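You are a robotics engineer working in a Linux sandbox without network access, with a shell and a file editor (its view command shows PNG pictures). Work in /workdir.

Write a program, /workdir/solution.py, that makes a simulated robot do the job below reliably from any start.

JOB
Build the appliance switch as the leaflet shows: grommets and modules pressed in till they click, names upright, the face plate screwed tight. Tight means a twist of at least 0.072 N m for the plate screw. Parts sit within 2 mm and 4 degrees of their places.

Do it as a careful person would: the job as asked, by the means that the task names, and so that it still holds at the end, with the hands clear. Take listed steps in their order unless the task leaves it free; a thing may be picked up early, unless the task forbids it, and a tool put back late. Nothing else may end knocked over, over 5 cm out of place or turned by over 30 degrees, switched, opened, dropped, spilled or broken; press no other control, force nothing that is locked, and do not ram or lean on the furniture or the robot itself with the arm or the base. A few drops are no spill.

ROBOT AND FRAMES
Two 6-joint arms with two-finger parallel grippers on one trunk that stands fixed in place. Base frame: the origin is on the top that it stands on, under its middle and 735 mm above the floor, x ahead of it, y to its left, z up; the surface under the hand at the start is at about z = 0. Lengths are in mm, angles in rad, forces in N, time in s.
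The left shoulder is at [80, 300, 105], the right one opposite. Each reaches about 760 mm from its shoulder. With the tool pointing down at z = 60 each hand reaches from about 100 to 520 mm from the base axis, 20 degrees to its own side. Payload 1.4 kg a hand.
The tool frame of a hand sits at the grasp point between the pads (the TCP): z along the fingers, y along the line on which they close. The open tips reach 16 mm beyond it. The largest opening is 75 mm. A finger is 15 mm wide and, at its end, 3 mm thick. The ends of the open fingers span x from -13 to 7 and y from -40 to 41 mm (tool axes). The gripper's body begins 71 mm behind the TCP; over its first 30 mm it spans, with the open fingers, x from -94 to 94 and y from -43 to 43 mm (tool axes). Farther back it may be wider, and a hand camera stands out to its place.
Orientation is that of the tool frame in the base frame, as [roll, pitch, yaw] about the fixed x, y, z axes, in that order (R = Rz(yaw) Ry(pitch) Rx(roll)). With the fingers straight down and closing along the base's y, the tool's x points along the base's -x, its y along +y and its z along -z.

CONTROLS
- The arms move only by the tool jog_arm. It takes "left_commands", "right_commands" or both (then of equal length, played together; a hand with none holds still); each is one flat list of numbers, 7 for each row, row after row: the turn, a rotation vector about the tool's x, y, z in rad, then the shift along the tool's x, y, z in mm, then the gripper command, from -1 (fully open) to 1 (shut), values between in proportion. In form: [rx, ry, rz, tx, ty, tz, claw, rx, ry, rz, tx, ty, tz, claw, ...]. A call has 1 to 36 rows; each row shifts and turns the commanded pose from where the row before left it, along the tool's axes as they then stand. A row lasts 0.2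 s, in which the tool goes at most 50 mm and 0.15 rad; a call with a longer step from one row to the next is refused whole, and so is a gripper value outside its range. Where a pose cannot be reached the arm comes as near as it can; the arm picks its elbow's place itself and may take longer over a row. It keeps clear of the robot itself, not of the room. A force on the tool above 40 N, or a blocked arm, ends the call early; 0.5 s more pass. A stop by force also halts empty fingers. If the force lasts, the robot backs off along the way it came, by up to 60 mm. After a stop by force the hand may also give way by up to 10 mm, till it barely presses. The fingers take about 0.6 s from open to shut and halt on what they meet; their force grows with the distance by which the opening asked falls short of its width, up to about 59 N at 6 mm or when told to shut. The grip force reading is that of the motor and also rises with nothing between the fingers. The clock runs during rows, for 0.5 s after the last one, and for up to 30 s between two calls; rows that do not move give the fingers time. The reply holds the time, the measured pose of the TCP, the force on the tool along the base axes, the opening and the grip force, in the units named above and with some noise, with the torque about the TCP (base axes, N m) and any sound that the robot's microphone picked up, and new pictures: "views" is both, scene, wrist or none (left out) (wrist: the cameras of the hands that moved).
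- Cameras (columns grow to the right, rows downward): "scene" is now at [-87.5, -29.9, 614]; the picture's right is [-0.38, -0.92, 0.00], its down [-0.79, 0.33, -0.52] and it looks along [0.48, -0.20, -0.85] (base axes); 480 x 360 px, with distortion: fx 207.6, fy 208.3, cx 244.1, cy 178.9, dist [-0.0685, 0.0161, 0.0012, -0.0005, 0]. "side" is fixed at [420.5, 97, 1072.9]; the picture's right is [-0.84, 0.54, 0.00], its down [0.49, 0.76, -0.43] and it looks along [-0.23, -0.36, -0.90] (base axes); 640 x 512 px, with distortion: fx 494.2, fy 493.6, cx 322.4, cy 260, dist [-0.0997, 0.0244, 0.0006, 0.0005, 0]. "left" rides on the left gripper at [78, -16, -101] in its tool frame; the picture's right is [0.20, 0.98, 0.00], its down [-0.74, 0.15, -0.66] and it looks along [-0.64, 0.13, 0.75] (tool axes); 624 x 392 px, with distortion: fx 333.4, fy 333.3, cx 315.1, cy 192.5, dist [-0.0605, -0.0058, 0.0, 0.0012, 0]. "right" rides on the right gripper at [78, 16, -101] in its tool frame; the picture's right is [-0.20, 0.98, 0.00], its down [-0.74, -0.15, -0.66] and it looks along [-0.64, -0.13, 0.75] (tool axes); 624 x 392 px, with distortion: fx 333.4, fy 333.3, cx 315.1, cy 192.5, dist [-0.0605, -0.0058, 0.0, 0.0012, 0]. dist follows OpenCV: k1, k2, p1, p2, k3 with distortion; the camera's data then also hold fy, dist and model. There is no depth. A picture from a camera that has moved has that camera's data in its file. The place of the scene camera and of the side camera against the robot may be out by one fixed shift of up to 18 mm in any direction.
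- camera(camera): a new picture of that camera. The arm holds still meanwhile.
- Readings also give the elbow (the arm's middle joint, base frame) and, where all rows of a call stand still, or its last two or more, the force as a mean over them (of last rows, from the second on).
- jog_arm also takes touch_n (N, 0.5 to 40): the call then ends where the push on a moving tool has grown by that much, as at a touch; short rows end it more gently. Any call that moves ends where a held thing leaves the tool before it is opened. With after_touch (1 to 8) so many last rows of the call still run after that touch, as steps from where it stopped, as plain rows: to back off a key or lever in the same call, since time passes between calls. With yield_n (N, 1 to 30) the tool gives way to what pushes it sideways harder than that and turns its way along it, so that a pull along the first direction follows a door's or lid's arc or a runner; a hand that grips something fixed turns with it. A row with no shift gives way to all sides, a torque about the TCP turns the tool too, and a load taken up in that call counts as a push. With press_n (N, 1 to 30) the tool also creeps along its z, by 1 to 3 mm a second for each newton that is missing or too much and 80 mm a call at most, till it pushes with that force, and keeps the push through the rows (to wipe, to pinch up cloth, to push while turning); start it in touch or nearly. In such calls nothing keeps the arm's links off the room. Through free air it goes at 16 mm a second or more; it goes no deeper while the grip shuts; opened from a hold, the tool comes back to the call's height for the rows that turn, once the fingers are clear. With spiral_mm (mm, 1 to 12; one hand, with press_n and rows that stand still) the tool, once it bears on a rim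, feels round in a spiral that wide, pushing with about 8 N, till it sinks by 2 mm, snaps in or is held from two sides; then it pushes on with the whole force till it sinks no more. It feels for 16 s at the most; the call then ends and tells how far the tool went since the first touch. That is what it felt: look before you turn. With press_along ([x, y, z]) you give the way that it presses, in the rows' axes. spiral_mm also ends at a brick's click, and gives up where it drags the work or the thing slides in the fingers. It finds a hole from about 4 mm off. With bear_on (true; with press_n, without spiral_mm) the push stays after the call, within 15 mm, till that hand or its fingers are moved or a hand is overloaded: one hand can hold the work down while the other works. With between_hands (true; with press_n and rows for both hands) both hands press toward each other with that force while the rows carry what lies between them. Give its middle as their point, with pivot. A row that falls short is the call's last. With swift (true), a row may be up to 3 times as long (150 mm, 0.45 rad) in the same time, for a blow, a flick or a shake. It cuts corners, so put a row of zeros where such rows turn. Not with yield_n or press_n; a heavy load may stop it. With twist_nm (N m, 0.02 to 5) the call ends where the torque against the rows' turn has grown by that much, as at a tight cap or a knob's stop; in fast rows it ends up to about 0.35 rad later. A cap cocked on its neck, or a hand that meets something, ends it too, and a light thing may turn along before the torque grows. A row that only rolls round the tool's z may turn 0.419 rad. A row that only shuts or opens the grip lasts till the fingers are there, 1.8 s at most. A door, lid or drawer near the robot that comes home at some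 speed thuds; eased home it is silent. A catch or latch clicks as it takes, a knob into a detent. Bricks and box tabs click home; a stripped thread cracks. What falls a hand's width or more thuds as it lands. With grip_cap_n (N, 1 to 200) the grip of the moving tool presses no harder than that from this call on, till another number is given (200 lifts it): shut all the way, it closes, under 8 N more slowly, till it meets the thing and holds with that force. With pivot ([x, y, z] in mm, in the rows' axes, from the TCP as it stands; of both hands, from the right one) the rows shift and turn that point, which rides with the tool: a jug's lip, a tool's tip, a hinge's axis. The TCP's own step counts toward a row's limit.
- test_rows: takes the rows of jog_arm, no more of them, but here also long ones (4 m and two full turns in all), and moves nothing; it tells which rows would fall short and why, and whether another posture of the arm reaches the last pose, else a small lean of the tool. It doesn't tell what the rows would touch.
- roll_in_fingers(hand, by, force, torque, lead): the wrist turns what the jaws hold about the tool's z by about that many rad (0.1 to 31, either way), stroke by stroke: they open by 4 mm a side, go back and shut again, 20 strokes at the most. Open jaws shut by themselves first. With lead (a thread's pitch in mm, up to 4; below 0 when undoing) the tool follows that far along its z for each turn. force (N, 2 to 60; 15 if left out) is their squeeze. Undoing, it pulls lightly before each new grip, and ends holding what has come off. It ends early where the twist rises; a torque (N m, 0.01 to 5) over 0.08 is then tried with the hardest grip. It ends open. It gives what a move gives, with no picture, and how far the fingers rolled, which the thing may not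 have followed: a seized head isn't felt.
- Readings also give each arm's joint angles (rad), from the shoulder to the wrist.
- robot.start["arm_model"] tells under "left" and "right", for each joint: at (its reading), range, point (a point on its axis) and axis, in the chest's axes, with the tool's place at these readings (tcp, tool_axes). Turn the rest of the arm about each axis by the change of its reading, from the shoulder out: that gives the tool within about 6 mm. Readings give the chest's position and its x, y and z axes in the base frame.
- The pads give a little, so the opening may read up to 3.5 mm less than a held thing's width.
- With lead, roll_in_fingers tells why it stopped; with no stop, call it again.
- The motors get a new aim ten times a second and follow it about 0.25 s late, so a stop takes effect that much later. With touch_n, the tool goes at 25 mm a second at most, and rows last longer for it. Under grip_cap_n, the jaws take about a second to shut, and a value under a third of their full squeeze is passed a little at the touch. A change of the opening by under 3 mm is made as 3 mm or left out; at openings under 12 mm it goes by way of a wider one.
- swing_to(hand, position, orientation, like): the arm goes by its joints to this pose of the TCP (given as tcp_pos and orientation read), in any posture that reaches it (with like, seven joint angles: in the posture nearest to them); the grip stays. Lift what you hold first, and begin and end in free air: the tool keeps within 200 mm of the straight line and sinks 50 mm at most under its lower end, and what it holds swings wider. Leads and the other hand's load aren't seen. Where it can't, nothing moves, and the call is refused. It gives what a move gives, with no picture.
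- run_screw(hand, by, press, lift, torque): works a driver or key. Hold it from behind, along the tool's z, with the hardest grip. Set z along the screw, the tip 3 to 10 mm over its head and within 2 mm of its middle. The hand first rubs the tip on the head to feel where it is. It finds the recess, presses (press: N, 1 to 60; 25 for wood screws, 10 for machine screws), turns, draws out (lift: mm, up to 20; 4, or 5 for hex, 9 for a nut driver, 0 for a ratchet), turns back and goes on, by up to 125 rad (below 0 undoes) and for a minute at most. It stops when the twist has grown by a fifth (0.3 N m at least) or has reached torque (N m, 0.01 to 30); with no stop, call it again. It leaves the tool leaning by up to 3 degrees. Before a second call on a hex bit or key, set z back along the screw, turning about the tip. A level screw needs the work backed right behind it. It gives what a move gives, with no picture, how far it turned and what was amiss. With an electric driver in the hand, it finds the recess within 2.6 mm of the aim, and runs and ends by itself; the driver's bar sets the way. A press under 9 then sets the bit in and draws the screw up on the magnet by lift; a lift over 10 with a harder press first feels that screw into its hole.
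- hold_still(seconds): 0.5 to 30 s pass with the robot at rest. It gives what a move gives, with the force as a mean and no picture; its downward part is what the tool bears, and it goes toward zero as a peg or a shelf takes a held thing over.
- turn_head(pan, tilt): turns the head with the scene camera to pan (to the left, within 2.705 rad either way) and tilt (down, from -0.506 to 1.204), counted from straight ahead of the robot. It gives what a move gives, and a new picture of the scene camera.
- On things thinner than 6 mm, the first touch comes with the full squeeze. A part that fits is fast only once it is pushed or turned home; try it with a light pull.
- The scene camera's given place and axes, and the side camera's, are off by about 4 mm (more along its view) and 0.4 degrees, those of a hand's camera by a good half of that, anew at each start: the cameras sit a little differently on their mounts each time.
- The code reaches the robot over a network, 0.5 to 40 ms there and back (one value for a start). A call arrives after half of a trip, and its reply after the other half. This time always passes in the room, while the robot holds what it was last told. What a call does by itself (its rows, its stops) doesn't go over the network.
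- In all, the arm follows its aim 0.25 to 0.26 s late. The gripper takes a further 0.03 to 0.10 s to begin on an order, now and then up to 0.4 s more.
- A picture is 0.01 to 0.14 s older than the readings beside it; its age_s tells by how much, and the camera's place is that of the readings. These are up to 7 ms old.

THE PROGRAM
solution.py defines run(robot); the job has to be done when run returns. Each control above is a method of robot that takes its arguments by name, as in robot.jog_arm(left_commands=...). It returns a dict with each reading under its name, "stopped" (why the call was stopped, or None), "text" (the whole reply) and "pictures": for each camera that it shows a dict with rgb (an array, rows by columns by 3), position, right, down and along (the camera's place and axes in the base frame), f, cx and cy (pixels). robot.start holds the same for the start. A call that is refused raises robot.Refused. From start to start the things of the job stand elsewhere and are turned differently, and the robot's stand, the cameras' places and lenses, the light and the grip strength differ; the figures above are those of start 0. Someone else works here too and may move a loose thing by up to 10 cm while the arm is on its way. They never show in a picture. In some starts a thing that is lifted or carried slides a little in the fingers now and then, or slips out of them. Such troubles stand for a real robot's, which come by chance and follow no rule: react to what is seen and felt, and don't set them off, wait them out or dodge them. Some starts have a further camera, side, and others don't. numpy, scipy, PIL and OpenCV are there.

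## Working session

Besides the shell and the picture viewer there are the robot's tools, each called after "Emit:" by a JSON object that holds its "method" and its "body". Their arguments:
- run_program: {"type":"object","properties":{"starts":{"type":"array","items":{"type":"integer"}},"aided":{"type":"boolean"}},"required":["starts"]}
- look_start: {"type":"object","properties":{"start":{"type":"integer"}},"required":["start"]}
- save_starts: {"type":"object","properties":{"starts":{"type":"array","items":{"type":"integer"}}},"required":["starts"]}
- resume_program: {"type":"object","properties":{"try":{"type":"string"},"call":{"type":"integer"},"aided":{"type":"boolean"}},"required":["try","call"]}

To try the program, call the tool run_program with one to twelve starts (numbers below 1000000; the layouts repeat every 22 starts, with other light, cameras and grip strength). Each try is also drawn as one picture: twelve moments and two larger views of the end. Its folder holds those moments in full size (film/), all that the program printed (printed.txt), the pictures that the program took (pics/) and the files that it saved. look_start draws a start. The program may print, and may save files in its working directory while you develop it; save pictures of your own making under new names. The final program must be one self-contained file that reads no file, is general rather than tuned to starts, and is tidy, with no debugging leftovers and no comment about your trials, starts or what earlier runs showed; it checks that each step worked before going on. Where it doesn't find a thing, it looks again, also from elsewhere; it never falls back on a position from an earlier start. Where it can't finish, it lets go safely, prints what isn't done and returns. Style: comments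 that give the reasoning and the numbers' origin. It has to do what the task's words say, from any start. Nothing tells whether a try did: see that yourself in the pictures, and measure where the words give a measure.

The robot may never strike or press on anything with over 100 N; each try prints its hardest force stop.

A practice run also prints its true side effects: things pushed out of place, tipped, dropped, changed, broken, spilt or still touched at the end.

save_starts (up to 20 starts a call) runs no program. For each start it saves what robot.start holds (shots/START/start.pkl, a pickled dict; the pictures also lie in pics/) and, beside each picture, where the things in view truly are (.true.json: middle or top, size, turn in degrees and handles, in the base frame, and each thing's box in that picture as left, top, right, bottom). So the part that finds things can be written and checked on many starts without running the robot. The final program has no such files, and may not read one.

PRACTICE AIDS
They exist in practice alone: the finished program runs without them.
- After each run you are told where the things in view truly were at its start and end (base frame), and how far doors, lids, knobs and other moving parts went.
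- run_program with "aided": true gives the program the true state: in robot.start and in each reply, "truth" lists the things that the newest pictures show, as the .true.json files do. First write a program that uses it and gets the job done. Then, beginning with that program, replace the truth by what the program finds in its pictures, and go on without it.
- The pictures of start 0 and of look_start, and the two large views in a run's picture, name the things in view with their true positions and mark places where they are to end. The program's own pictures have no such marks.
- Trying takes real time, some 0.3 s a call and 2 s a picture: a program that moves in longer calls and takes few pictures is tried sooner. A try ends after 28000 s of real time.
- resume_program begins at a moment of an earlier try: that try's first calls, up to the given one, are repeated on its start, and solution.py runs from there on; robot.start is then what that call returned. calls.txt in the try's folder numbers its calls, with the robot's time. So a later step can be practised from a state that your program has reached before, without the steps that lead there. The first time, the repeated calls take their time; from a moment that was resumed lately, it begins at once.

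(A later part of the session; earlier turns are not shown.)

```bash
cd /workdir; ls; cat mk.sh; ls runs | tail -20; cat resume.txt 2>/dev/null; wc -l src/*.py solution.py; diff -r src src_052
```

```text
D1.pkl
an1.py
an2.py
an3.py
an4.py
an5.py
an6.py
an7.py
an8.py
ba0.py
boxfit.py
cal0.pkl
col.pkl
crop.py
dev.py
dev2.py
dev3.py
dev4.py
dev5.py
dev6.py
dev7.py
dev8.py
ed.py
ex1.py
ex10.py
ex11.py
ex2.py
ex3.py
ex4.py
ex5.py
ex6.py
ex7.py
ex8.py
ex9.py
ex_lib.py
excal.py
exp.txt
expR.pkl
flex.pkl
geo.py
grom.pkl
held.pkl
hole.pkl
kin.py
lib.py
mk.sh
mont.py
o1.txt
o2.txt
pics
runs
sh.py
shots
solution.py
src
src_024
src_028
src_031
src_036
src_039
src_044
src_046
src_052
start0
summ.py
t1.py
t10.py
t100.py
t101.py
t102.py
t11.py
t12.py
t13.py
t14.py
t15.py
t16.py
t17.py
t18.py
t19.py
t2.py
t20.py
t21.py
t22.py
t23.py
t3.py
t30.py
t31.py
t32.py
t33.py
t34.py
t35.py
t36.py
t37.py
t38.py
t39.py
t4.py
t40.py
t41.py
t42.py
t43.py
t44.py
t45.py
t46.py
t47.py
t48.py
t49.py
t5.py
t50.py
t51.py
t52.py
t6.py
t60.py
t61.py
t62.py
t63.py
t64.py
t65.py
t66.py
t67.py
t68.py
t69.py
t7.py
t70.py
t71.py
t72.py
t8.py
t80.py
t81.py
t82.py
t83.py
t84.py
t85.py
t86.py
t87.py
t9.py
t90.py
t91.py
t92.py
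t93.py
t94.py
t95.py
t96.py
t97.py
t98.py
t99.py
v
vis0.py
#!/bin/bash
cd /workdir; rm -f resume.txt; [ -n "$1" ] && echo "$1" > resume.txt
cat src/*.py dev.py dev2.py > solution.py; python3 -c "exec(open('/workdir/solution.py').read())" && python3 -m pyflakes <(cat src/*.py) 2>/dev/null; date
046_start126
046_start127
046_start96
047_start108
048_start108
049_start118
050_start118
051_start118
052_start128
052_start129
052_start130
052_start131
052_start132
052_start133
052_start134
052_start135
052_start136
052_start137
052_start138
052_start139
    88 src/a_geometry.py
   312 src/b_arm.py
   209 src/c_vision.py
   160 src/d_shapes.py
   168 src/e_eye.py
   286 src/f_table.py
   641 src/g_build.py
  1984 solution.py
  3848 total
diff -r src/g_build.py src_052/g_build.py
194,196c194,195
<             # A leaning tip's corner, 6.5 mm from its middle, has to stay off the plate as a screw
<             # goes in. But the pads must cover the head, which begins 2.5 mm higher.
<             higher = min(0.3 + 6.5 * np.sin(abs(lean)), 2.5) if kind is SCREWS else 0
---
>             # A leaning tip's corner, 6.5 mm from its middle, must not keep a screw from going in.
>             higher = 6.5 * max(np.sin(abs(lean)) - 0.2, 0) if kind is SCREWS else 0
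285a285,286
>         if not self.slots:
>             raise Failed("no screw is left in the block")
304d304
<         self.slots.reverse()                        # they take turns, as a screw may also stay behind
305a306
>         self.slots.pop(0)
572,574c573
<                      over(first, height + 6), over(first, height + 3))
<             # As the shoulder starts, the other joints catch up with their aims by up to 2.5 mm.
<             arm.sink(max(gap(arm.tool, over(first, height + 2.2))[2], 1))
---
>                      over(first, height + 6), over(first, height + 1.5))
```

```bash
cd /workdir; cat src/g_build.py
```

```text
# ---------------------------------------------------------------------------------------------
# The job
# ---------------------------------------------------------------------------------------------

SCREW_SLOTS = (20, -20)     # y of the screws in their block
SCREW_FOOT = 11             # the height of their feet there
SCREW_PROUD = 5             # how far a head stands over the plate before it is turned
PITCH = 0.8                 # of an M5 thread
TWIST = 0.08                # N m: the 0.072 asked for, and a margin
STROKE_OPENING = 16         # any wider, and the 3 mm tips may catch on the plate's edges, 12 mm from a screw


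class Step:
    """A part and its seat in the box's frame; entry is the height at which it starts to go in.

    Parts are held with the camera looking along their -y, so for a part that is alike either way
    round the seat's yaw says from which side the hand comes.
    """

    def __init__(self, title, kind, seat, entry, name=None):
        self.title, self.kind, self.seat, self.entry, self.name = title, kind, seat, entry, name
        # How deep below the entry it may catch: a screw has to find the plate's hole and the post's.
        self.rims = (0, THICK) if kind is SCREWS else (0,)
        self.home = None            # where the part can be set down: mostly where it was taken from
        self.last = None            # where it left the fingers
        self.astray = None          # the part, if it has been seen to lie amiss since
        self.misses = 0             # how often it has stood on a rim
        self.shift = np.zeros(2)    # by how much its aim is changed for that
        self.error = np.zeros(3)    # by how much pictures misplace it in this grip
        self.presses = 0
        self.turned = 0.0           # rad by which a screw has been turned in

    def stood(self, off, ray):
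        """For a part that stands on a rim and shows so far off the hole's middle. A picture leaves
        a part's distance open, so what is amiss in height is amiss along the line of sight.
        Besides, the next tries go round in a widening spiral."""
        count = self.misses % 12
        spiral = 0.45 * np.sqrt(count) * heading(2.4 * count)               # the golden angle leaves no gaps
        if self.kind is PLATES:
            self.shift, self.error = spiral, np.clip(self.error[2] + off[2], 0, 1.8) * ray
        elif self.kind is SCREWS:   # where its foot has come down tells most; half of that is made good
            self.shift = np.clip(self.shift + spiral + 0.5 * (off[2] * ray - off)[:2], -3, 3)
        else:                       # a chamfer may have let it in a little, so this is less sure
            self.shift = spiral + 0.7 * np.clip(off[2], -2, 2) * ray[:2]

    def caught(self, off):
        """For a tilted plate. The window's edge at its high end lies on a module, so the plate
        belongs farther that way, by about its play."""
        self.shift = np.clip(self.shift + 0.7 * np.array([-off[4], off[3]]) / np.linalg.norm(off[3:5]), -2, 2)


def leaflet_steps():
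    """The leaflet's steps, up to the screws standing in their holes."""
    # The fingers slope outward on the side away from the camera: that side faces the box's middle.
    steps = [Step(f"{side} grommet", GROMMETS, flat(*hole, FLOOR - FLANGE[0], yaw), FLOOR)
             for side, hole, yaw in zip(("left", "right"), HOLES, (0, np.pi))]
    steps += [Step(f"{side} yoke", YOKES, flat(x, 0, LEDGE, np.pi), RIM - 1)
              for side, x in zip(("top", "bottom"), ROWS)]
    # A row is filled toward the camera, so that no neighbour hides the next window.
    top = LEDGE + THICK
    for x, names in zip(ROWS, np.reshape(list(COLOURS), (2, 4)).tolist()):
        steps += [Step(f"{name} module", MODULES, flat(x, y, top - BEZEL[0]), top, name)
                  for y, name in zip(WINDOWS[::-1], names[::-1])]
    # A seated plate measures a third of a millimetre off the box's middle.
    steps += [Step("face plate", PLATES, flat(-0.35, -0.25, RIM, np.pi), top - BEZEL[0] + BEZEL[1])]
    return steps + [Step(f"{side} screw", SCREWS, flat(0, y, RIM - 3, np.pi / 2 - 0.2), RIM + THICK)
                    for side, y in zip(("left", "right"), POSTS)]


class Builder:
    def __init__(self, robot):
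        self.arm = Arm(robot, "right")
        self.eye = Eye(self.arm)
        self.table = Table(self.eye)
        self.steps = leaflet_steps()
        self.step = None            # the one in hand
        self.held = None            # its part's pose in the tool's frame
        self.doubts = 0             # failures and inspections since it was gripped
        self.slots = list(SCREW_SLOTS)

    def prepare(self):
        self.arm.anchor()
        self.eye.calibrate()
        self.table.survey()

    def persist(self, step, advance, tries=12):
        """Calls advance until it says that the step is done, and gets clear after each failure."""
        self.step, failures = step, 0
        for _ in range(5 * tries):
            try:
                if advance():
                    return
            except (Failed, self.arm.robot.Refused) as trouble:
                print(f"{step.title}: {trouble}")
                failures += 1
                self.get_clear()
                if failures == tries:
                    break
                self.doubts += 1
        raise Failed(f"{step.title}: given up")

    def fit_part(self, step):
        def advance():
            """Does what is next, going by what the fingers hold and the camera sees."""
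            if self.holds() and self.doubts >= 5 and step.kind is not SCREWS:
                self.put_back()                     # the next grip may be a better one
            elif self.holds():
                if self.doubts % 2:                 # after a failure, unless that was of an inspection
                    self.inspect()
                self.insert()
            elif step.last is not None and self.sits():
                return True
            elif step.kind is SCREWS:
                self.pick_screw()
            else:
                self.pick()

        self.arm.heard = ""
        self.persist(step, advance)
        if step.kind is not SCREWS:
            self.table.built = Shape((self.table.built, np.eye(4)), (step.kind.shape, step.seat))
        if step.name:
            self.table.names.remove(step.name)

    def grips(self):
        """Whether the opening suits the part. The pads give, so it reads up to 3.5 mm too narrow."""
        return self.arm.claw == 1 and -3.6 < self.arm.opening - self.step.kind.width < 1.5

    def holds(self):
        return self.held is not None and self.grips()

    def part(self):
        return self.arm.tool @ self.held

    def rise(self, height=105):
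        arm = self.arm
        if arm.tool[2, 3] < height - 5:
            arm.move(arm.leaned(moved(arm.tool, z=12)), pace=10, learn=False)
            arm.move(arm.leaned(at_height(arm.tool, max(height, arm.tool[2, 3]))), learn=False)
        arm.anchor()

    def get_clear(self):
        """After a failure. A part may also slip out on the way up, so that is tried again."""
        arm = self.arm
        for attempt in range(4):
            if self.held is not None and not self.grips():
                self.step.last, self.held = self.part(), None
            try:
                if attempt > 1:                     # by the shoulder alone, which is always in range
                    arm.sink(-30)
                return self.rise()
            except (Failed, arm.robot.Refused) as trouble:
                print(f"On the way up: {trouble}")
        raise Failed("the hand does not come clear")

    def let_go(self, room):
        self.step.last, self.held = self.part(), None
        self.arm.grip(self.step.kind.width + 2 * room)
        self.rise(110)

    def put_back(self):
        """Sets the held part down, to be taken anew or to leave the hand free."""
        arm, step = self.arm, self.step
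        down = arm.leaned(step.home @ inverse(self.held))
        arm.travel(moved(down, z=25))
        arm.move(moved(down, z=3), pace=10)
        arm.sink(arm.tool[2, 3] - down[2, 3] + 1.5)
        self.let_go(5)
        step.last = None

    # ----- taking parts -----

    def grasps(self, thing):
        """All ways to take a thing, the plainest first: (cost, its pose, the tool's in that, opening).

        The thing's frame is turned so that the camera looks along its y.
        """
        arm, kind = self.arm, thing.kind
        bearing = np.arctan2(*(thing.pose[:2, 3] - arm.axis)[::-1])
        # Only on the rack can the fingertips reach below a part.
        tips = kind.tips if abs(thing.pose[2, 3] - RAILS) < 9 else max(kind.tips, 2.5)
        sides = (-1, 1) if kind is MODULES else (-1,)
        leans = (-0.4, -0.25, -0.1, 0, 0.1, 0.2, 0.3, 0.4, 0.5, 0.6)
        # A lean across the pads tips the part as they shut, which a screw in its hole won't do.
        cants = (0,) if kind is SCREWS else (0, -0.08, 0.08, -0.16, 0.16)
        # Close to the arm's foot the hand stays to one side, and one finger draws the part over.
        asides = (0, -7, 7, -13, 13) if kind in SMALL and arm.reach(thing.pose) < 170 else (0,)
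        options = []
        for k, side, lean, cant, aside, room in itertools.product(
                range(kind.turns), sides, leans, cants, asides, (7, 4.5)):
            T = thing.pose @ flat(yaw=2 * np.pi * k / kind.turns)
            # A leaning tip's corner, 6.5 mm from its middle, has to stay off the plate as a screw
            # goes in. But the pads must cover the head, which begins 2.5 mm higher.
            higher = min(0.3 + 6.5 * np.sin(abs(lean)), 2.5) if kind is SCREWS else 0
            hold = hand_at(aside, 0, tips + higher, side * np.pi / 2, lean) @ pose(rotation=turn([cant, 0, 0]))
            cost = (abs(wrap(yaw_of(T) + side * np.pi / 2 - bearing)) + 3 * (side > 0) + 0.4 * (7 - room)
                    + 4 * abs(lean - 0.2 * (kind is SCREWS)) + 15 * abs(cant) + 0.2 * abs(aside))
            options.append((cost, T, hold @ pose((0, 0, -TIPS)), min(75, kind.width + 2 * (room + abs(aside)))))
        return sorted(options, key=lambda option: option[0])

    def plan_grasp(self, thing):
        """The plainest grasp that is in reach and clear of everything else: (hold, opening)."""
        arm, blocks = self.arm, self.table.work().blocks + self.table.obstacles(but=thing)
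        best, plan = -np.inf, None
        for cost, T, hold, opening in self.grasps(thing):
            if -cost < best:
                break
            if arm.joints_for(T @ hold, margin=0.035) is None:
                continue
            try:
                way = arm.way_out(T @ hold, 105)
                way += [pose((a[:3, 3] + b[:3, 3]) / 2, b[:3, :3]) for a, b in zip(way, way[1:])]
                # A move ends up to 3 mm off, so each millimetre less than that weighs heavily.
                merit = min(clearance(np.vstack([arm.outline(tool, opening) for tool in way]), blocks) - 3.5, 0) - cost
                if merit > best and arm.keeps_off_itself(T @ hold):
                    best, plan = merit, (T, hold, opening)
            except Failed:
                continue
        if plan is None:
            raise Failed(f"the {thing.kind.name} is out of reach")
        thing.pose = plan[0]
        self.arm.ask(plan[2])
        return plan[1]

    def shut_on(self, T):
        """Grips the part at T, and works out how it lies then: flat pads square it and centre it."""
        arm, kind, before = self.arm, self.step.kind, self.arm.opening
        arm.grip(0)
        if not self.grips():
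            opening = arm.opening
            arm.grip(before)
            raise Failed(f"the fingers shut to {opening} mm, which is no {kind.name}")
        held = inverse(arm.tool) @ T
        pinch = apply(held, (0, 0, kind.tips + 4)) * [1, 0, 1]
        held[:3, :3] = turn(np.cross(held[:3, 0], [0, np.sign(held[1, 0]), 0])) @ held[:3, :3]
        self.held = pose(pinch, held[:3, :3]) @ pose((0, 0, -kind.tips - 4))
        self.doubts, self.step.error = 0, np.zeros(3)
        if self.step.home is None:
            self.step.home = self.part()

    def pick(self):
        """Comes down in stages and looks again at each, since the part may be moved meanwhile."""
        arm, table, step, kind = self.arm, self.table, self.step, self.step.kind
        if step.last is not None and not step.astray and kind in FLAT:
            step.astray = table.find_fallen(kind, step.last)
        thing = step.astray or table.find(kind, step.name)
        hold = self.plan_grasp(thing)
        arm.travel(moved(thing.pose @ hold, z=45))
        view = self.eye.look()
        table.confirm(thing, view, 30 if kind in FLAT else 15)
        if kind in SMALL:
            table.scan(view, SMALL)
        hold = self.plan_grasp(thing)
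        over = arm.leaned(moved(thing.pose @ hold, z=kind.size[2] - kind.tips + 8))
        if np.linalg.norm(gap(over, arm.tool)[3:]) > 0.5:
            arm.travel(over)
        else:
            arm.move(over)
        table.confirm(thing, self.eye.look(), 6)
        if step.name and not step.astray and table.choose(kind, step.name) is not thing:
            raise Failed("from close by, the module has another colour")
        grasp = arm.leaned(thing.pose @ hold)
        arm.move(at_height(grasp, (grasp[2, 3] + over[2, 3]) / 2), moved(grasp, z=1), pace=15)
        # A grip that is too deep would stand on the yoke before the module has clicked.
        for _ in range(3):
            arm.level((thing.pose @ hold)[2, 3])
            table.confirm(thing, self.eye.look(), 3)
            if abs(gap(thing.pose @ hold, arm.tool)[2]) < 1.2:
                break
        self.shut_on(thing.pose)
        table.forget(thing)
        step.last = step.astray = None
        if not self.nearly_home():
            tilt = tilt_of(thing.pose)
            arm.move(arm.leaned(moved(arm.tool, z=30 + 70 * tilt)), pace=20, learn=False)
            if tilt > 0.04:                         # its low edge would catch on the way
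                arm.move(arm.leaned(flat(*self.part()[:3, 3], yaw_of(self.part())) @ inverse(self.held)), pace=20)
            arm.anchor()
            self.find_held(self.eye.look())

    def pick_screw(self):
        """Takes the next screw by its head. The block's edges show where it stands."""
        arm, table = self.arm, self.table
        block = table.find(BLOCKS)
        block.pose = flat(*block.pose[:3, 3], wrap(yaw_of(block.pose) - yaw_of(table.layout), np.pi)
                          + yaw_of(table.layout))
        screw = Thing(SCREWS, block.pose @ pose((0, self.slots[0], SCREW_FOOT)))
        hold = self.plan_grasp(screw)
        slot = inverse(block.pose) @ screw.pose
        arm.travel(moved(screw.pose @ hold, z=40))
        table.confirm(block, self.eye.look(), 15)
        arm.move(arm.leaned(moved(block.pose @ slot @ hold, z=12)))
        # The finger that comes first tips the screw, and the pads keep it so: the hand is centred.
< truncated lines 296-344 >
... from, each time a little
        differently. A screw does not show against wood: it goes where the modules lay."""
        arm, change = self.arm, self.doubts % 3
        if self.step.kind is SCREWS:
            bearing = 0.15 * change - 1.2
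            arm.travel(hand_at(*(arm.axis + 240 * heading(bearing)), 105, bearing))
        else:
            arm.travel(moved(self.step.home @ inverse(self.held), z=45 + 5 * change))
        self.find_held(self.eye.look())
        self.doubts += self.doubts % 2

    # ----- putting them in -----

    def see_box(self, view, part):
        """The box's pose as this view has it. Close up that beats the calibration by a millimetre."""
        eye, built, front = self.eye, self.table.built, Shape((self.step.kind.shape, part))

        def fits(guesses, spread, reaches):
            return [Fit(view, built, T, [spread] * 3 + [spread / 250] * 3, reaches, front) for T in guesses]

        found = fits([eye.box], 1.5, (6, 4, 3, 2))
        if found[0].match < 0.78:
            # Neighbouring edges may have been mixed up, or the box pushed, by the hand or by someone.
            found += fits([moved(eye.box, x, y) for x in (-2, 0, 2) for y in (-2, 0, 2)], 1.5, (4, 3, 2, 2))
            found += fits([eye.box] + box_places(view, built, eye.box), 3, (10, 8, 6, 4, 3, 2))
        # Another place has to fit clearly better, and a far one much better: the rows repeat themselves.
        fit = max(found, key=lambda fit: fit.match + 0.05 * (fit is found[0]) - 0.1 * (apart(fit.pose, eye.box) > 10))
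        if fit.match < 0.55 or apart(fit.pose, eye.box) > 10:
            self.rise(120)
            if self.holds() and self.step.kind is PLATES:   # it would hide the box
                self.put_back()
            eye.find_box_again(built)
            raise Failed("the box was not where it had been")
        if apart(fit.pose, eye.box) > 3:
            eye.box = flat(*fit.pose[:2, 3], 0, yaw_of(fit.pose))
        return fit.pose

    def see_entry(self, touching=False):
        """Looks at the held part and the box. Gives the pose at which the part starts to go in."""
        view, kind = self.eye.look(), self.step.kind
        # A long part may be swung by what it touches; a small one stays, and hardly shows then.
        # A screw does not show against the brass plate at all.
        if kind in FLAT or (kind in SMALL and not touching):
            match, held = self.fit_held(view, np.zeros(6), [0.15, 0.3, 0.8, 0.03 if touching else 0.01, 0.005, 0.005])
            if match > 0.72:
                self.held = held
            elif match < 0.45:
                raise Failed(f"the {kind.name} has shifted in the fingers")
        elif not self.holds():
            raise Failed(f"the {kind.name} has left the fingers")
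        return moved(self.see_box(view, self.part()) @ at_height(self.step.seat, self.step.entry), *self.step.error)

    def ray(self):
        """The line of sight to the held part, scaled to a height of 1."""
        ray = self.part()[:3, 3] - (self.arm.tool @ self.eye.mount)[:3, 3]
        return ray / ray[2]

    def carry_over(self, T):
        """Brings the held part over a pose in the box's frame, to 14 mm above its entry."""
        over = at_height(self.eye.box @ T, self.step.entry + 14) @ inverse(self.held)
        self.arm.travel(over, 85 + max(self.step.kind.tips, 8) + TIPS)

    def feel_plate(self):
        """So little shows of a held screw that its distance is out by up to 3 mm. Setting its foot
        on the plate, beside the hole, settles that."""
        step = self.step
        self.carry_over(moved(step.seat, y=-0.15 * step.seat[1, 3]))
        step.error = np.zeros(3)
        entry = self.see_entry()
        self.arm.sink(self.part()[2, 3] - entry[2, 3] + 5, self.held[:3, 3])
        step.error = gap(self.part(), self.see_entry(touching=True))[2] * self.ray()
        self.rise()

    def line_up(self):
        """Settles the held part over its entry, looking again until that changes nothing."""
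        arm, step = self.arm, self.step
        self.carry_over(step.seat)
        depth = 0.7 * step.rims[-1]                 # its arc has to pass all rims; the last is the tightest
        for round_ in range(4):
            entry, before = self.see_entry(), arm.aim
            arm.settle(moved(entry, *step.shift, -depth) @ inverse(self.held), self.held[:3, 3],
                       0.35 if step.kind is SCREWS else 0.45, 8 + depth, round_ == 0)
            if arm.aim is before:
                break
        return entry

    def rub(self, entry):
        """Slides the plate to and fro across the rows, ever harder, until it drops over them.
        Modules sit a little askew, which leaves it less play than a picture can tell."""
        arm, rest = self.arm, self.arm.aim
        for k in range(16):
            push = (0.6 + 0.2 * k) * (-1) ** k * self.eye.box[:3, 0] + [0, 0, -1.5]     # N
            arm.ramp(rest + arm.lag_for(push, self.held[:3, 3]), 4 + k // 2)
            if self.part()[2, 3] < entry[2, 3] - 2:
                break
        arm.ramp(rest, 4)

    def enter(self, entry, depth):
        """Lowers the held part past a rim. The arm gives, so only a picture tells if it did.
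        Gives the entry as last seen, or None if the part stands on the rim."""
        arm, step, foot = self.arm, self.step, self.held[:3, 3]
        arm.sink(self.part()[2, 3] - entry[2, 3] + depth + step.kind.inside + 2.5, foot)
        for again in (False, True):
            if again and step.kind is PLATES:
                self.rub(entry)
            elif again:                             # it may only rub on the hole's wall: a light push
                arm.ramp(arm.q + arm.sag + arm.lag_for([0, 0, -7], foot), 4)
            entry = self.see_entry(touching=True)
            off = gap(self.part(), entry)
            tilted = step.kind in FLAT and np.linalg.norm(off[3:5]) > 0.035
            if off[2] + depth < -step.kind.inside and not tilted:
                return entry
        if tilted and step.kind is PLATES:
            step.caught(off)
        else:
            step.stood(off[:3] + [0, 0, depth], self.ray())
        step.misses += 1
        if step.misses % 4 == 0:
            raise Failed("it keeps standing on the rim")
        self.rise()

    def press(self, seated, forces):
        """Pushes harder and harder, straight down, until there is a click."""
        arm, foot = self.arm, self.held[:3, 3]
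        for force in forces:
            q = arm.joints_for(at_height(seated, arm.tool[2, 3]), arm.q)
            if q is None or (self.step.kind.clicks and "snap" in arm.heard):
                break
            arm.ramp(q + arm.sag + arm.lag_for([0, 0, -force], foot), 3)
        arm.ramp(arm.q + arm.sag, 3)

    def nearly_home(self):
        """Whether the held part is in its hole and only wants a harder push."""
        step, part = self.step, self.part()
        return step.kind.clicks and apart(part, self.eye.box @ step.seat) < 5 and part[2, 3] < step.entry - 2.5

    def insert(self):
        arm, step, kind = self.arm, self.step, self.step.kind
        if kind is SCREWS and step.misses % 4 == 0:
            self.feel_plate()
        if self.nearly_home():
            entry = self.see_entry(touching=True)
        else:
            entry = self.line_up()
            for depth in step.rims:
                entry = self.enter(entry, depth)
                if entry is None:
                    return
        if kind in (PLATES, SCREWS):
            # The modules guide the plate down the last 4 mm, and the post holds a screw upright.
            height = arm.tool[2, 3]
            arm.ramp(arm.q + arm.sag, 2)
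            if arm.tool[2, 3] > height + 2:         # easing off lifts the hand by 1 mm at the most
                raise Failed(f"the {kind.name} has jumped out again")
            step.presses += 1
            return self.let_go(1.5 if kind is PLATES else 5.5)
        step.presses += 1
        # From here on the part is not to be pulled: the box would come up with it.
        try:
            seated = moved(entry, z=step.seat[2, 3] - step.entry) @ inverse(self.held)
            arm.move(seated, pace=8, learn=False)
            self.press(seated, range(11, 36, 4) if kind.clicks else [5])
        finally:
            self.let_go(3)

    def sits(self):
        """Whether the part that has left the fingers is home. If it lies amiss, that is noted."""
        step, kind = self.step, self.step.kind
        seat = self.eye.box @ step.seat
        step.astray = None
        # A frame that lies off along its bars still fits most edges, so it must have been let go here.
        if apart(step.last, seat) > (6 if kind in FLAT else 25):
            return False
        if kind is SCREWS:
            return step.presses > 0                 # it was seen to go in, and is felt when turned
        if kind.clicks and "snap" in self.arm.heard:
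            return True
        for yaw in (None, -0.9, 0.9):
            if yaw is not None:
                self.arm.travel(hand_at(*seat[:2, 3], 110, yaw_of(self.eye.box) + yaw))
            view = self.eye.look()
            box = self.see_box(view, seat)
            fits = [Fit(view, kind.shape, moved(box @ step.seat, z=high), [2, 2, 3, 0.04, 0.04, 0.05],
                        front=Shape((self.table.built, box))) for high in (0, 4, 8, 12, 17)]
            fit = max(fits, key=lambda fit: fit.match + 0.05 * (fit is fits[0]))
            if fit.match < (0.83 if kind in FLAT else SURE - 0.06):     # the box's edges mimic a frame's
                continue
            off = gap(fit.pose, box @ step.seat)
            # 2 mm and 4 degrees are allowed; a picture is good to half of that, and less in height.
            if np.linalg.norm(off[:2]) < 2.2 and off[2] < 2.8 and abs(off[3:]).max() < (0.06 if kind.clicks else 0.03):
                if not kind.clicks:
                    return True
                if step.presses >= 3:
                    print(f"{step.title}: in its place after three hard pushes, but no click was heard")
                    return True
            step.astray = Thing(kind, fit.pose, sure=True)
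        if step.astray and kind is PLATES and tilt_of(step.astray.pose) > 0.04:
            step.caught(gap(step.astray.pose, seat))
        print(f"{step.title}: it is not home yet")
        return False

    # ----- tightening -----

    def turn_in(self, turns):
        """Turns a screw by its head, stroke by stroke, until it has made so many turns or is tight."""
        arm, step = self.arm, self.step
        arm.ask(STROKE_OPENING)
        seat = self.eye.box @ step.seat
        first, last = yaw_of(self.eye.box) + 1.3, yaw_of(self.eye.box) - 1.3
        arm.travel(hand_at(*seat[:2, 3], 110, (first + last) / 2))
        hole = self.see_box(self.eye.look(), seat) @ at_height(step.seat, step.entry)

        def over(yaw, height):
            return hand_at(*hole[:2, 3], step.entry + TIPS + height, yaw)

        stops, leeway = 0, 0.6
        for _ in range(32):
            if step.turned > 2 * np.pi * turns:
                return True
            proud = SCREW_PROUD - PITCH * step.turned / (2 * np.pi)
            # The pads pop off a head unless they cover 3 of its 4 mm, and must not scrape the plate.
            height = 0.3 if stops else max(proud - 0.7, 0.3)
            if apart(arm.tool, hole) > 7:
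                raise Failed("the hand has been pushed off the screw")
            arm.anchor()
            # The hand wanders by millimetres as it rolls back, so it does that high over the plate,
            # and then a little forward, or the wrist's friction would count as twist.
            arm.move(at_height(arm.tool, over(first, height + 8)[2, 3]), over(first + 0.2, height + 8),
                     over(first, height + 6), over(first, height + 3))
            # As the shoulder starts, the other joints catch up with their aims by up to 2.5 mm.
            arm.sink(max(gap(arm.tool, over(first, height + 2.2))[2], 1))
            arm.level(over(first, height)[2, 3], 0.5)
            if gap(arm.tool, over(first, height))[2] > leeway:
                leeway += 0.2                       # it may be the plate that keeps the hand up
                continue
            arm.grip(0)
            roll = arm.q[5]
            try:
                if not self.grips():
                    raise Failed(f"the fingers shut to {arm.opening} mm, which is no screw's head")
                # A stop may come from the arm's own friction, so it has to come again, and more
                # often if the thread is not yet used up.
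                if stops >= (2 if proud < 1 else 5):
                    # A last stroke in which the pads slip leaves all the twist that they can give.
                    arm.move(over(first - 1.2, height), pace=20, learn=False)
                    return True
                arm.move(over(last, height), learn=False, twist_nm=TWIST)
                stops = 0
            except Failed as trouble:
                if "torque" in str(trouble):
                    stops += 1
                elif "left the tool" not in str(trouble):
                    raise
            finally:
                step.turned += abs(arm.q[5] - roll)
                arm.grip(STROKE_OPENING)
        raise Failed("the twist does not rise")

    def screw_tight(self):
        """Both threads are started first: pads that slip on a tight head may jolt the box enough
        to throw out a screw that only stands in its hole. One that fails does not stop the other."""
        for turns in (2, np.inf):
            loose = []
            for step in self.steps[-2:]:
                try:
                    self.persist(step, partial(self.turn_in, turns), 6)
                except Failed:
                    loose.append(step.title)
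                self.get_clear()
        if loose:
            raise Failed(f"the twist was not reached at the {' and the '.join(loose)}")

    def withdraw(self):
        """Ends with an empty, open hand, over the table and clear of the work."""
        arm = self.arm
        self.get_clear()
        if self.holds():
            self.put_back()
        arm.ask(75)
        arm.travel(hand_at(*(arm.axis + 280 * heading(-1.1)), 140, -1.1), 120)


def run(robot):
    builder = Builder(robot)
    jobs = [("finding the things", builder.prepare)]
    jobs += [(step.title, partial(builder.fit_part, step)) for step in builder.steps]
    jobs += [("tightening", builder.screw_tight)]
    try:
        while jobs:
            jobs[0][1]()
            jobs.pop(0)
        print("The switch is built.")
    except (Failed, robot.Refused) as trouble:
        print(f"Stopped: {trouble}. Not done: {', '.join(title for title, _ in jobs)}.")
    try:
        builder.withdraw()
    except (Failed, robot.Refused) as trouble:
        print(f"The hand could not be withdrawn: {trouble}")
```

```bash
cd /workdir; cat src/a_geometry.py src/b_arm.py
```

```text
"""Builds the appliance switch with the right arm, guided by that arm's hand camera."""
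import itertools
from functools import lru_cache, partial

import cv2
import numpy as np
from scipy import ndimage, optimize
from scipy.spatial.transform import Rotation


class Failed(Exception):
    """A step that did not work; the message says what was seen or felt."""


# ---------------------------------------------------------------------------------------------
# Poses: 4 x 4 matrices, in mm and rad
# ---------------------------------------------------------------------------------------------

def turn(vector):
    return cv2.Rodrigues(np.asarray(vector, float))[0]


def pose(position=(0, 0, 0), rotation=None):
    T = np.eye(4)
    T[:3, 3] = position
    if rotation is not None:
        T[:3, :3] = rotation
    return T


def flat(x=0, y=0, z=0, yaw=0):
    return pose((x, y, z), turn([0, 0, yaw]))


def inverse(T):
    return pose(-T[:3, :3].T @ T[:3, 3], T[:3, :3].T)


def apply(T, points):
    return np.asarray(points, float) @ T[:3, :3].T + T[:3, 3]


def from_step(step):
    """The pose for six numbers: a shift and a rotation vector."""
    return pose(step[:3], turn(step[3:]))


def to_step(T):
    return np.r_[T[:3, 3], Rotation.from_matrix(T[:3, :3]).as_rotvec()]


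def gap(goal, now):
    """The shift and the turn, in base axes, that lead from one pose to another."""
    return np.r_[goal[:3, 3] - now[:3, 3], to_step(goal @ inverse(now))[3:]]


def moved(T, x=0, y=0, z=0):
    return pose((x, y, z)) @ T


def at_height(T, z):
    return moved(T, z=z - T[2, 3])


def yaw_of(T):
    return np.arctan2(T[1, 0], T[0, 0])


def tilt_of(T):
    return np.arccos(np.clip(T[2, 2], -1, 1))


def wrap(angle, period=2 * np.pi):
    return (angle + period / 2) % period - period / 2


def heading(angle):
    return np.array([np.cos(angle), np.sin(angle)])


def apart(A, B):
    """The distance of two poses, seen from above."""
    return np.linalg.norm(A[:2, 3] - B[:2, 3])


def hand_at(x, y, z, yaw, lean=0.0):
    """The tool pointing down, its camera looking along yaw; lean swings the tips that way."""
    return flat(x, y, z, yaw) @ pose(rotation=turn([0, np.pi - lean, 0]))


# ---------------------------------------------------------------------------------------------
# The arm
# ---------------------------------------------------------------------------------------------

JOINTS = [0, 1, 3, 4, 5, 6]                                 # the third of the seven never moves
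STIFFNESS = np.array([80, 80, 80, 10, 10, 10]) * 1e3        # N mm/rad: force read over lag read
FRICTION = np.array([5, 10, 11, 11, 7, 6]) * 1e-3           # rad by which a moving joint trails
MOST_SAG = 0.014                                            # rad; more than that is no sag but a touch


def eased(rows):
    """Shares of a way, slow at both ends and nowhere faster than in so many even rows."""
    rows = int(np.ceil(rows * np.pi / 2)) + 1
    return (1 - np.cos(np.arange(1, rows + 1) * np.pi / rows)) / 2


class Chain:
    """The arm's kinematics, from robot.start["arm_model"]."""

    def __init__(self, start, side):
        model, chest = start["arm_model"][side], np.array(start["chest position"])
        self.rest = np.array(model["at"])[JOINTS]
        self.limits = np.array(model["range"])[JOINTS]
        self.points = np.array(model["point"])[JOINTS] + chest
        axes = np.array(model["axis"])[JOINTS]
        self.axes = axes / np.linalg.norm(axes, axis=1, keepdims=True)
        self.tool = pose(model["tcp"] + chest,
                         Rotation.from_matrix(np.transpose(model["tool_axes"])).as_matrix())

    def forward(self, q):
        """The tool's pose and its Jacobian."""
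        R, t, axes, points = np.eye(3), np.zeros(3), [], []
        for axis, point, angle in zip(self.axes, self.points, q - self.rest):
            axes.append(R @ axis)
            points.append(R @ point + t)
            R = R @ turn(axis * angle)
            t = points[-1] - R @ point
        T = pose(t, R) @ self.tool
        return T, np.vstack([np.cross(axes, T[:3, 3] - points).T, np.transpose(axes)])

    def solve(self, goal, q):
        """The joint angles near q that give this pose, or None."""
        for _ in range(40):
            T, J = self.forward(q)
            step = np.linalg.lstsq(J, gap(goal, T), rcond=None)[0]
            if abs(step).max() < 1e-5:
                return q
            q = q + step * min(1, 0.3 / abs(step).max())
        return None


class Arm:
    """Moves the hand to true poses in spite of joint offsets, sag and friction.

    A joint comes to rest short of its aim by sag + friction in the way it last went. The sag is
    tracked from move to move and both are added to the aim. Since rows are steps from the last
    commanded pose, that pose is kept here as well.
    """

    def __init__(self, robot, side):
        self.robot, self.side = robot, side
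        self.chain = Chain(robot.start, side)
        self.axis = self.chain.points[0, :2]        # where the arm's first joint stands
        self.offsets = np.zeros(6)                  # true joint angle minus reading
        self.sag = np.zeros(6)
        self.ring = 290                             # how far from its axis the hand swings freely
        self.claw = -1.0
        self.heard = ""
        self.read(robot.start)
        self.aim = self.q.copy()

    def read(self, reply):
        """Takes in a reply. Joint and pose readings are merged, each weighed by its noise."""
        self.reply = reply
        q = np.array(reply[self.side + "_joint angles"])[JOINTS]
        told = pose(reply[self.side + "_tcp_pos"],
                    Rotation.from_euler("xyz", reply[self.side + "_orientation"]).as_matrix())
        T, J = self.chain.forward(q)
        weight = 1 / np.array([0.15] * 3 + [1.5e-3] * 3)
        rows = np.vstack([J * weight[:, None], np.eye(6) / 0.7e-3])
        self.q = q + np.linalg.lstsq(rows, np.r_[gap(told, T) * weight, np.zeros(6)], rcond=None)[0]
        self.opening = reply[self.side + "_opening"]
        self.heard += str(reply.get("heard", ""))

    @property
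    def tool(self):
        return self.chain.forward(self.q + self.offsets)[0]

    def joints_for(self, goal, near=None, margin=0.02):
        """The readings at which the hand truly has this pose, or None if it is out of reach."""
        if near is None:
            # The posture at the start, swung toward the goal and rolled to its yaw.
            bearing = np.arctan2(*(goal[:2, 3] - self.axis)[::-1])
            near = np.r_[bearing, self.chain.rest[1:5], wrap(bearing - yaw_of(goal) + np.pi)]
        q = self.chain.solve(goal, near + self.offsets)
        if q is None:
            return None
        q = q - self.offsets
        low, high = self.chain.limits.T
        return q if ((q > low + margin) & (q < high - margin)).all() else None

    def outline(self, T, opening):
        """Points on the hand at T, and on the wrist's motor: 168 mm behind the TCP that sticks out
        from the roll axis by 100 mm, always away from the arm's foot."""
        hub = apply(T, (-44, 0, -168))
        side = np.r_[heading(np.arctan2(*(hub[:2] - self.axis)[::-1]) + np.pi / 2), 0]
        axes = np.array([np.cross(T[:3, 2], side), side, T[:3, 2]])
        motor = np.array(list(itertools.product(range(0, 106, 15), (-34, -12, 12, 34), (-34, 34))))
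        return np.vstack([apply(T, hand_points(opening)), hub + motor @ axes])

    def leaned(self, goal):
        """The pose with the tips swung outward as far as the wrist's range makes necessary."""
        out = goal[:2, 3] - self.axis
        hinge = np.array([out[1], -out[0], 0]) / np.linalg.norm(out)
        for lean in np.arange(0, 0.9, 0.03):
            T = pose(goal[:3, 3], turn(lean * hinge) @ goal[:3, :3])
            if self.joints_for(T, margin=0.035) is not None:
                return T
        raise Failed("a pose is out of reach")

    def rows(self, aims):
        """The rows through these joint aims, as jog_arm takes them; a still row is exactly zero."""
        poses = [self.chain.forward(aim)[0] for aim in [self.aim, *aims]]
        steps = [to_step(inverse(a) @ b).round(7) for a, b in zip(poses, poses[1:])]
        return {self.side + "_commands": [float(value) for step in steps
                                          for value in (*step[3:], *step[:3], self.claw)]}

    def send(self, aims, **options):
        """Plays a list of joint aims, one to a row."""
        for first in range(0, len(aims), 36):
            some = aims[first:first + 36]
            self.read(self.robot.jog_arm(**self.rows(some), **options))
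            self.check()
            self.aim = some[-1]

    def check(self):
        """After a call that ended early, the commanded pose is the measured one."""
        if self.reply["stopped"] or any("out of reach" in key for key in self.reply):
            self.aim = self.q.copy()
            raise Failed(self.reply["stopped"] or "a pose was out of reach")

    def anchor(self):
        """Makes the commanded pose known again, as it shifts a little whenever the hand bears on
        something. swing_to is the one control that sets it outright."""
        self.aim = self.q + self.sag
        T = self.chain.forward(self.aim)[0]
        self.read(self.robot.swing_to(
            hand=self.side, position=T[:3, 3].tolist(),
            orientation=Rotation.from_matrix(T[:3, :3]).as_euler("xyz").tolist(),
            like=self.reply[self.side + "_joint angles"]))
        self.check()

    def path(self, start, goal, pace, q):
        """Joint angles along a straight line, eased at both ends, at most pace mm to a row."""
        step = gap(goal, start)
        rows = max(np.linalg.norm(step[:3]) / pace, np.linalg.norm(step[3:]) / min(0.13, pace / 200))
        path = []
        for share in eased(rows):
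            q = self.joints_for(pose(start[:3, 3] + share * step[:3],
                                     turn(share * step[3:]) @ start[:3, :3]), q)
            if q is None:
                raise Failed("a pose on the way is out of reach")
            path.append(q)
        return path

    def move(self, *goals, pace=40, learn=True, **options):
        """Goes through these poses along straight lines."""
        start, path = self.tool, [self.q]
        for goal in goals:
            path += self.path(start, goal, pace, path[-1])
            start = goal
        self.follow(path, learn, **options)

    def swing(self, start, end):
        """Joint angles straight from one posture to another, eased at both ends."""
        poses = [self.chain.forward(q)[0] for q in np.linspace(start, end, 11)]
        steps = np.array([to_step(inverse(a) @ b) for a, b in zip(poses, poses[1:])])
        rows = 10 * max(np.linalg.norm(steps[:, :3], axis=1).max() / 40,
                        np.linalg.norm(steps[:, 3:], axis=1).max() / 0.13)
        return [start + share * (end - start) for share in eased(rows)]

    def way_out(self, T, height):
        """The poses that lead from T up to a height and in to where the arm can swing freely."""
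        way = [T]
        if T[2, 3] < height - 3:
            way.append(self.leaned(at_height(T, height)))
        if self.reach(T) > self.ring + 1:
            way.append(self.leaned(self.drawn_in(way[-1], self.ring)))
        return way

    def reach(self, T):
        return np.linalg.norm(T[:2, 3] - self.axis)

    def drawn_in(self, T, reach):
        return moved(T, *((T[:2, 3] - self.axis) * min(0, reach / self.reach(T) - 1)))

    def route(self, goal, height=105):
        """The way to a pose over the top of what is on the table, the TCP at this height or more."""
        start, goal, path = self.tool, self.leaned(goal), [self.q]
        out, back = self.way_out(start, height), self.way_out(goal, height)[::-1]
        for a, b in zip(out, out[1:]):
            path += self.path(a, b, 40, path[-1])
        path += self.swing(path[-1], self.joints_for(back[0]))
        for a, b in zip(back, back[1:]):
            path += self.path(a, b, 40, path[-1])
        return path

    def travel(self, goal, height=105):
        self.follow(self.route(goal, height))

    def keeps_off_itself(self, goal):
        """Asks the robot whether it can go there. It only ever minds poses near the arm's foot."""
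        if self.reach(goal) > 200:
            return True
        path = self.route(self.drawn_in(goal, self.reach(goal) - 4))
        aims = [path[k] + self.sag for k in np.linspace(0, len(path) - 1, 12).astype(int)]
        return "fall short" not in self.robot.test_rows(**self.rows(aims))["text"]

    def follow(self, path, learn=True, **options):
        """Plays a path of joint angles. In touch with things, learn is to be off."""
        lag, aims, ways = self.aim - self.q - self.sag, [], np.zeros(6)
        for before, q in zip(path, path[1:]):
            # A joint that turns about first has to be led through its friction; one that hardly
            # moves keeps its lag, as breaking it loose would only scatter it.
            share = np.clip(abs(q - before) / 0.004, 0, 1)
            lag = lag + share * (np.sign(q - before) * FRICTION * 0.8 - lag)
            ways = ways + share * (np.sign(q - before) - ways)
            aims.append(q + self.sag + np.clip(lag, -1.5 * FRICTION, 1.5 * FRICTION))
        self.send(aims, **options)
        if learn:
            self.learn(0.3 * abs(ways) * (self.aim - self.q - self.sag - ways * FRICTION))

    def learn(self, change):
        self.sag = np.clip(self.sag + change, -MOST_SAG, MOST_SAG)

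    def shake(self, q, used=True):
        """Brings the joints in use to q by a dying shake, which frees them from their friction."""
        aim = np.where(used, q + self.sag, self.aim)
        swing = FRICTION * [1, 1, -1, 1, 1, 1] * used       # the elbow against shoulder and wrist
        way = self.swing(self.aim, aim) if abs(aim - self.aim).max() > 0.04 else []
        self.send(way + [aim + swing * size * (-1) ** k for k, size in enumerate(np.linspace(2.8, 0.9, 10))]
                  + [aim])
        self.learn(0.6 * (self.aim - self.q - self.sag) * used)

    def jacobian(self, point):
        """For a point that rides with the tool."""
        T, J = self.chain.forward(self.q + self.offsets)
        J[:3] += np.cross(J[3:].T, T[:3, :3] @ point).T
        return J

    def settle(self, goal, point=(0, 0, 0), within=0.45, above=8.0, afresh=True):
        """Stops above a goal pose, on the arc on which sink() then brings a point of the tool to
        within so many mm of where the goal has it."""
        allowed = np.array([within, within, 2.5, 0.015, 0.015, 0.008])
        target = self.joints_for(goal, self.q)
        if target is None:
            raise Failed("a pose is out of reach")
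        target[1] += above / self.jacobian(point)[2, 1]
        if afresh:
            self.shake(target)
        for _ in range(7):
            # What is left of an error once the shoulder has brought the point down, and the height.
            J = self.jacobian(point)
            J = (J - np.outer(J[:, 1] * [1, 1, 0, 1, 1, 1], J[2]) / J[2, 1]) / allowed[:, None]
            error = J @ (target - self.q)
            if abs(error).max() < 1:
                return
            # Each joint that is shaken comes to rest some 1.5 mrad off: use those that leave least.
            options = []
            for used in map(np.array, itertools.product((False, True), repeat=6)):
                if used.any():
                    change = np.zeros(6)
                    change[used] = np.linalg.lstsq(J[:, used], error, rcond=None)[0]
                    left = np.sum((error - J @ change) ** 2) + np.sum((1.2e-3 * J[:, used]) ** 2)
                    options.append((left + 0.01 * used.sum() + np.sum((change / 0.03) ** 2), change, used))
            _, change, used = min(options, key=lambda option: option[0])
            self.shake(self.q + change, used)

    def sink(self, depth, point=(0, 0, 0)):
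        """Lowers the hand by the shoulder alone. The other joints stay stuck, so the line is kept."""
        change = -depth / self.jacobian(point)[2, 1]
        aim = self.aim.copy()
        aim[1] = self.q[1] + self.sag[1] + change + np.sign(change) * FRICTION[1]
        rows = 2 + int(abs(depth) / 3)
        self.send([self.aim + (aim - self.aim) * (k + 1) / rows for k in range(rows)])

    def level(self, height, within=0.8):
        """Brings the TCP to a height that it is near already, unless something is in the way."""
        sag = self.sag
        for _ in range(5):
            if abs(self.tool[2, 3] - height) < within:
                return
            self.sink(self.tool[2, 3] - height)
            self.learn(np.eye(6)[1] * 0.7 * np.clip(height - self.tool[2, 3], -2, 2) / self.jacobian((0, 0, 0))[2, 1])
        self.sag = sag

    def lag_for(self, force, point=(0, 0, 0)):
        """How far the aims must lie beyond the joints for this force at a point of the tool."""
        return self.jacobian(point)[:3].T @ force / STIFFNESS

    def ramp(self, aim, rows):
        self.send([self.aim + (aim - self.aim) * (k + 1) / rows for k in range(rows)])

    def ask(self, opening):
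        """Sets the opening in mm for the rows to come; 0 is the hardest grip."""
        self.claw = float(np.clip(1 - opening / 37.5, -1, 1))

    def grip(self, opening):
        self.ask(opening)
        self.send([self.aim])
```

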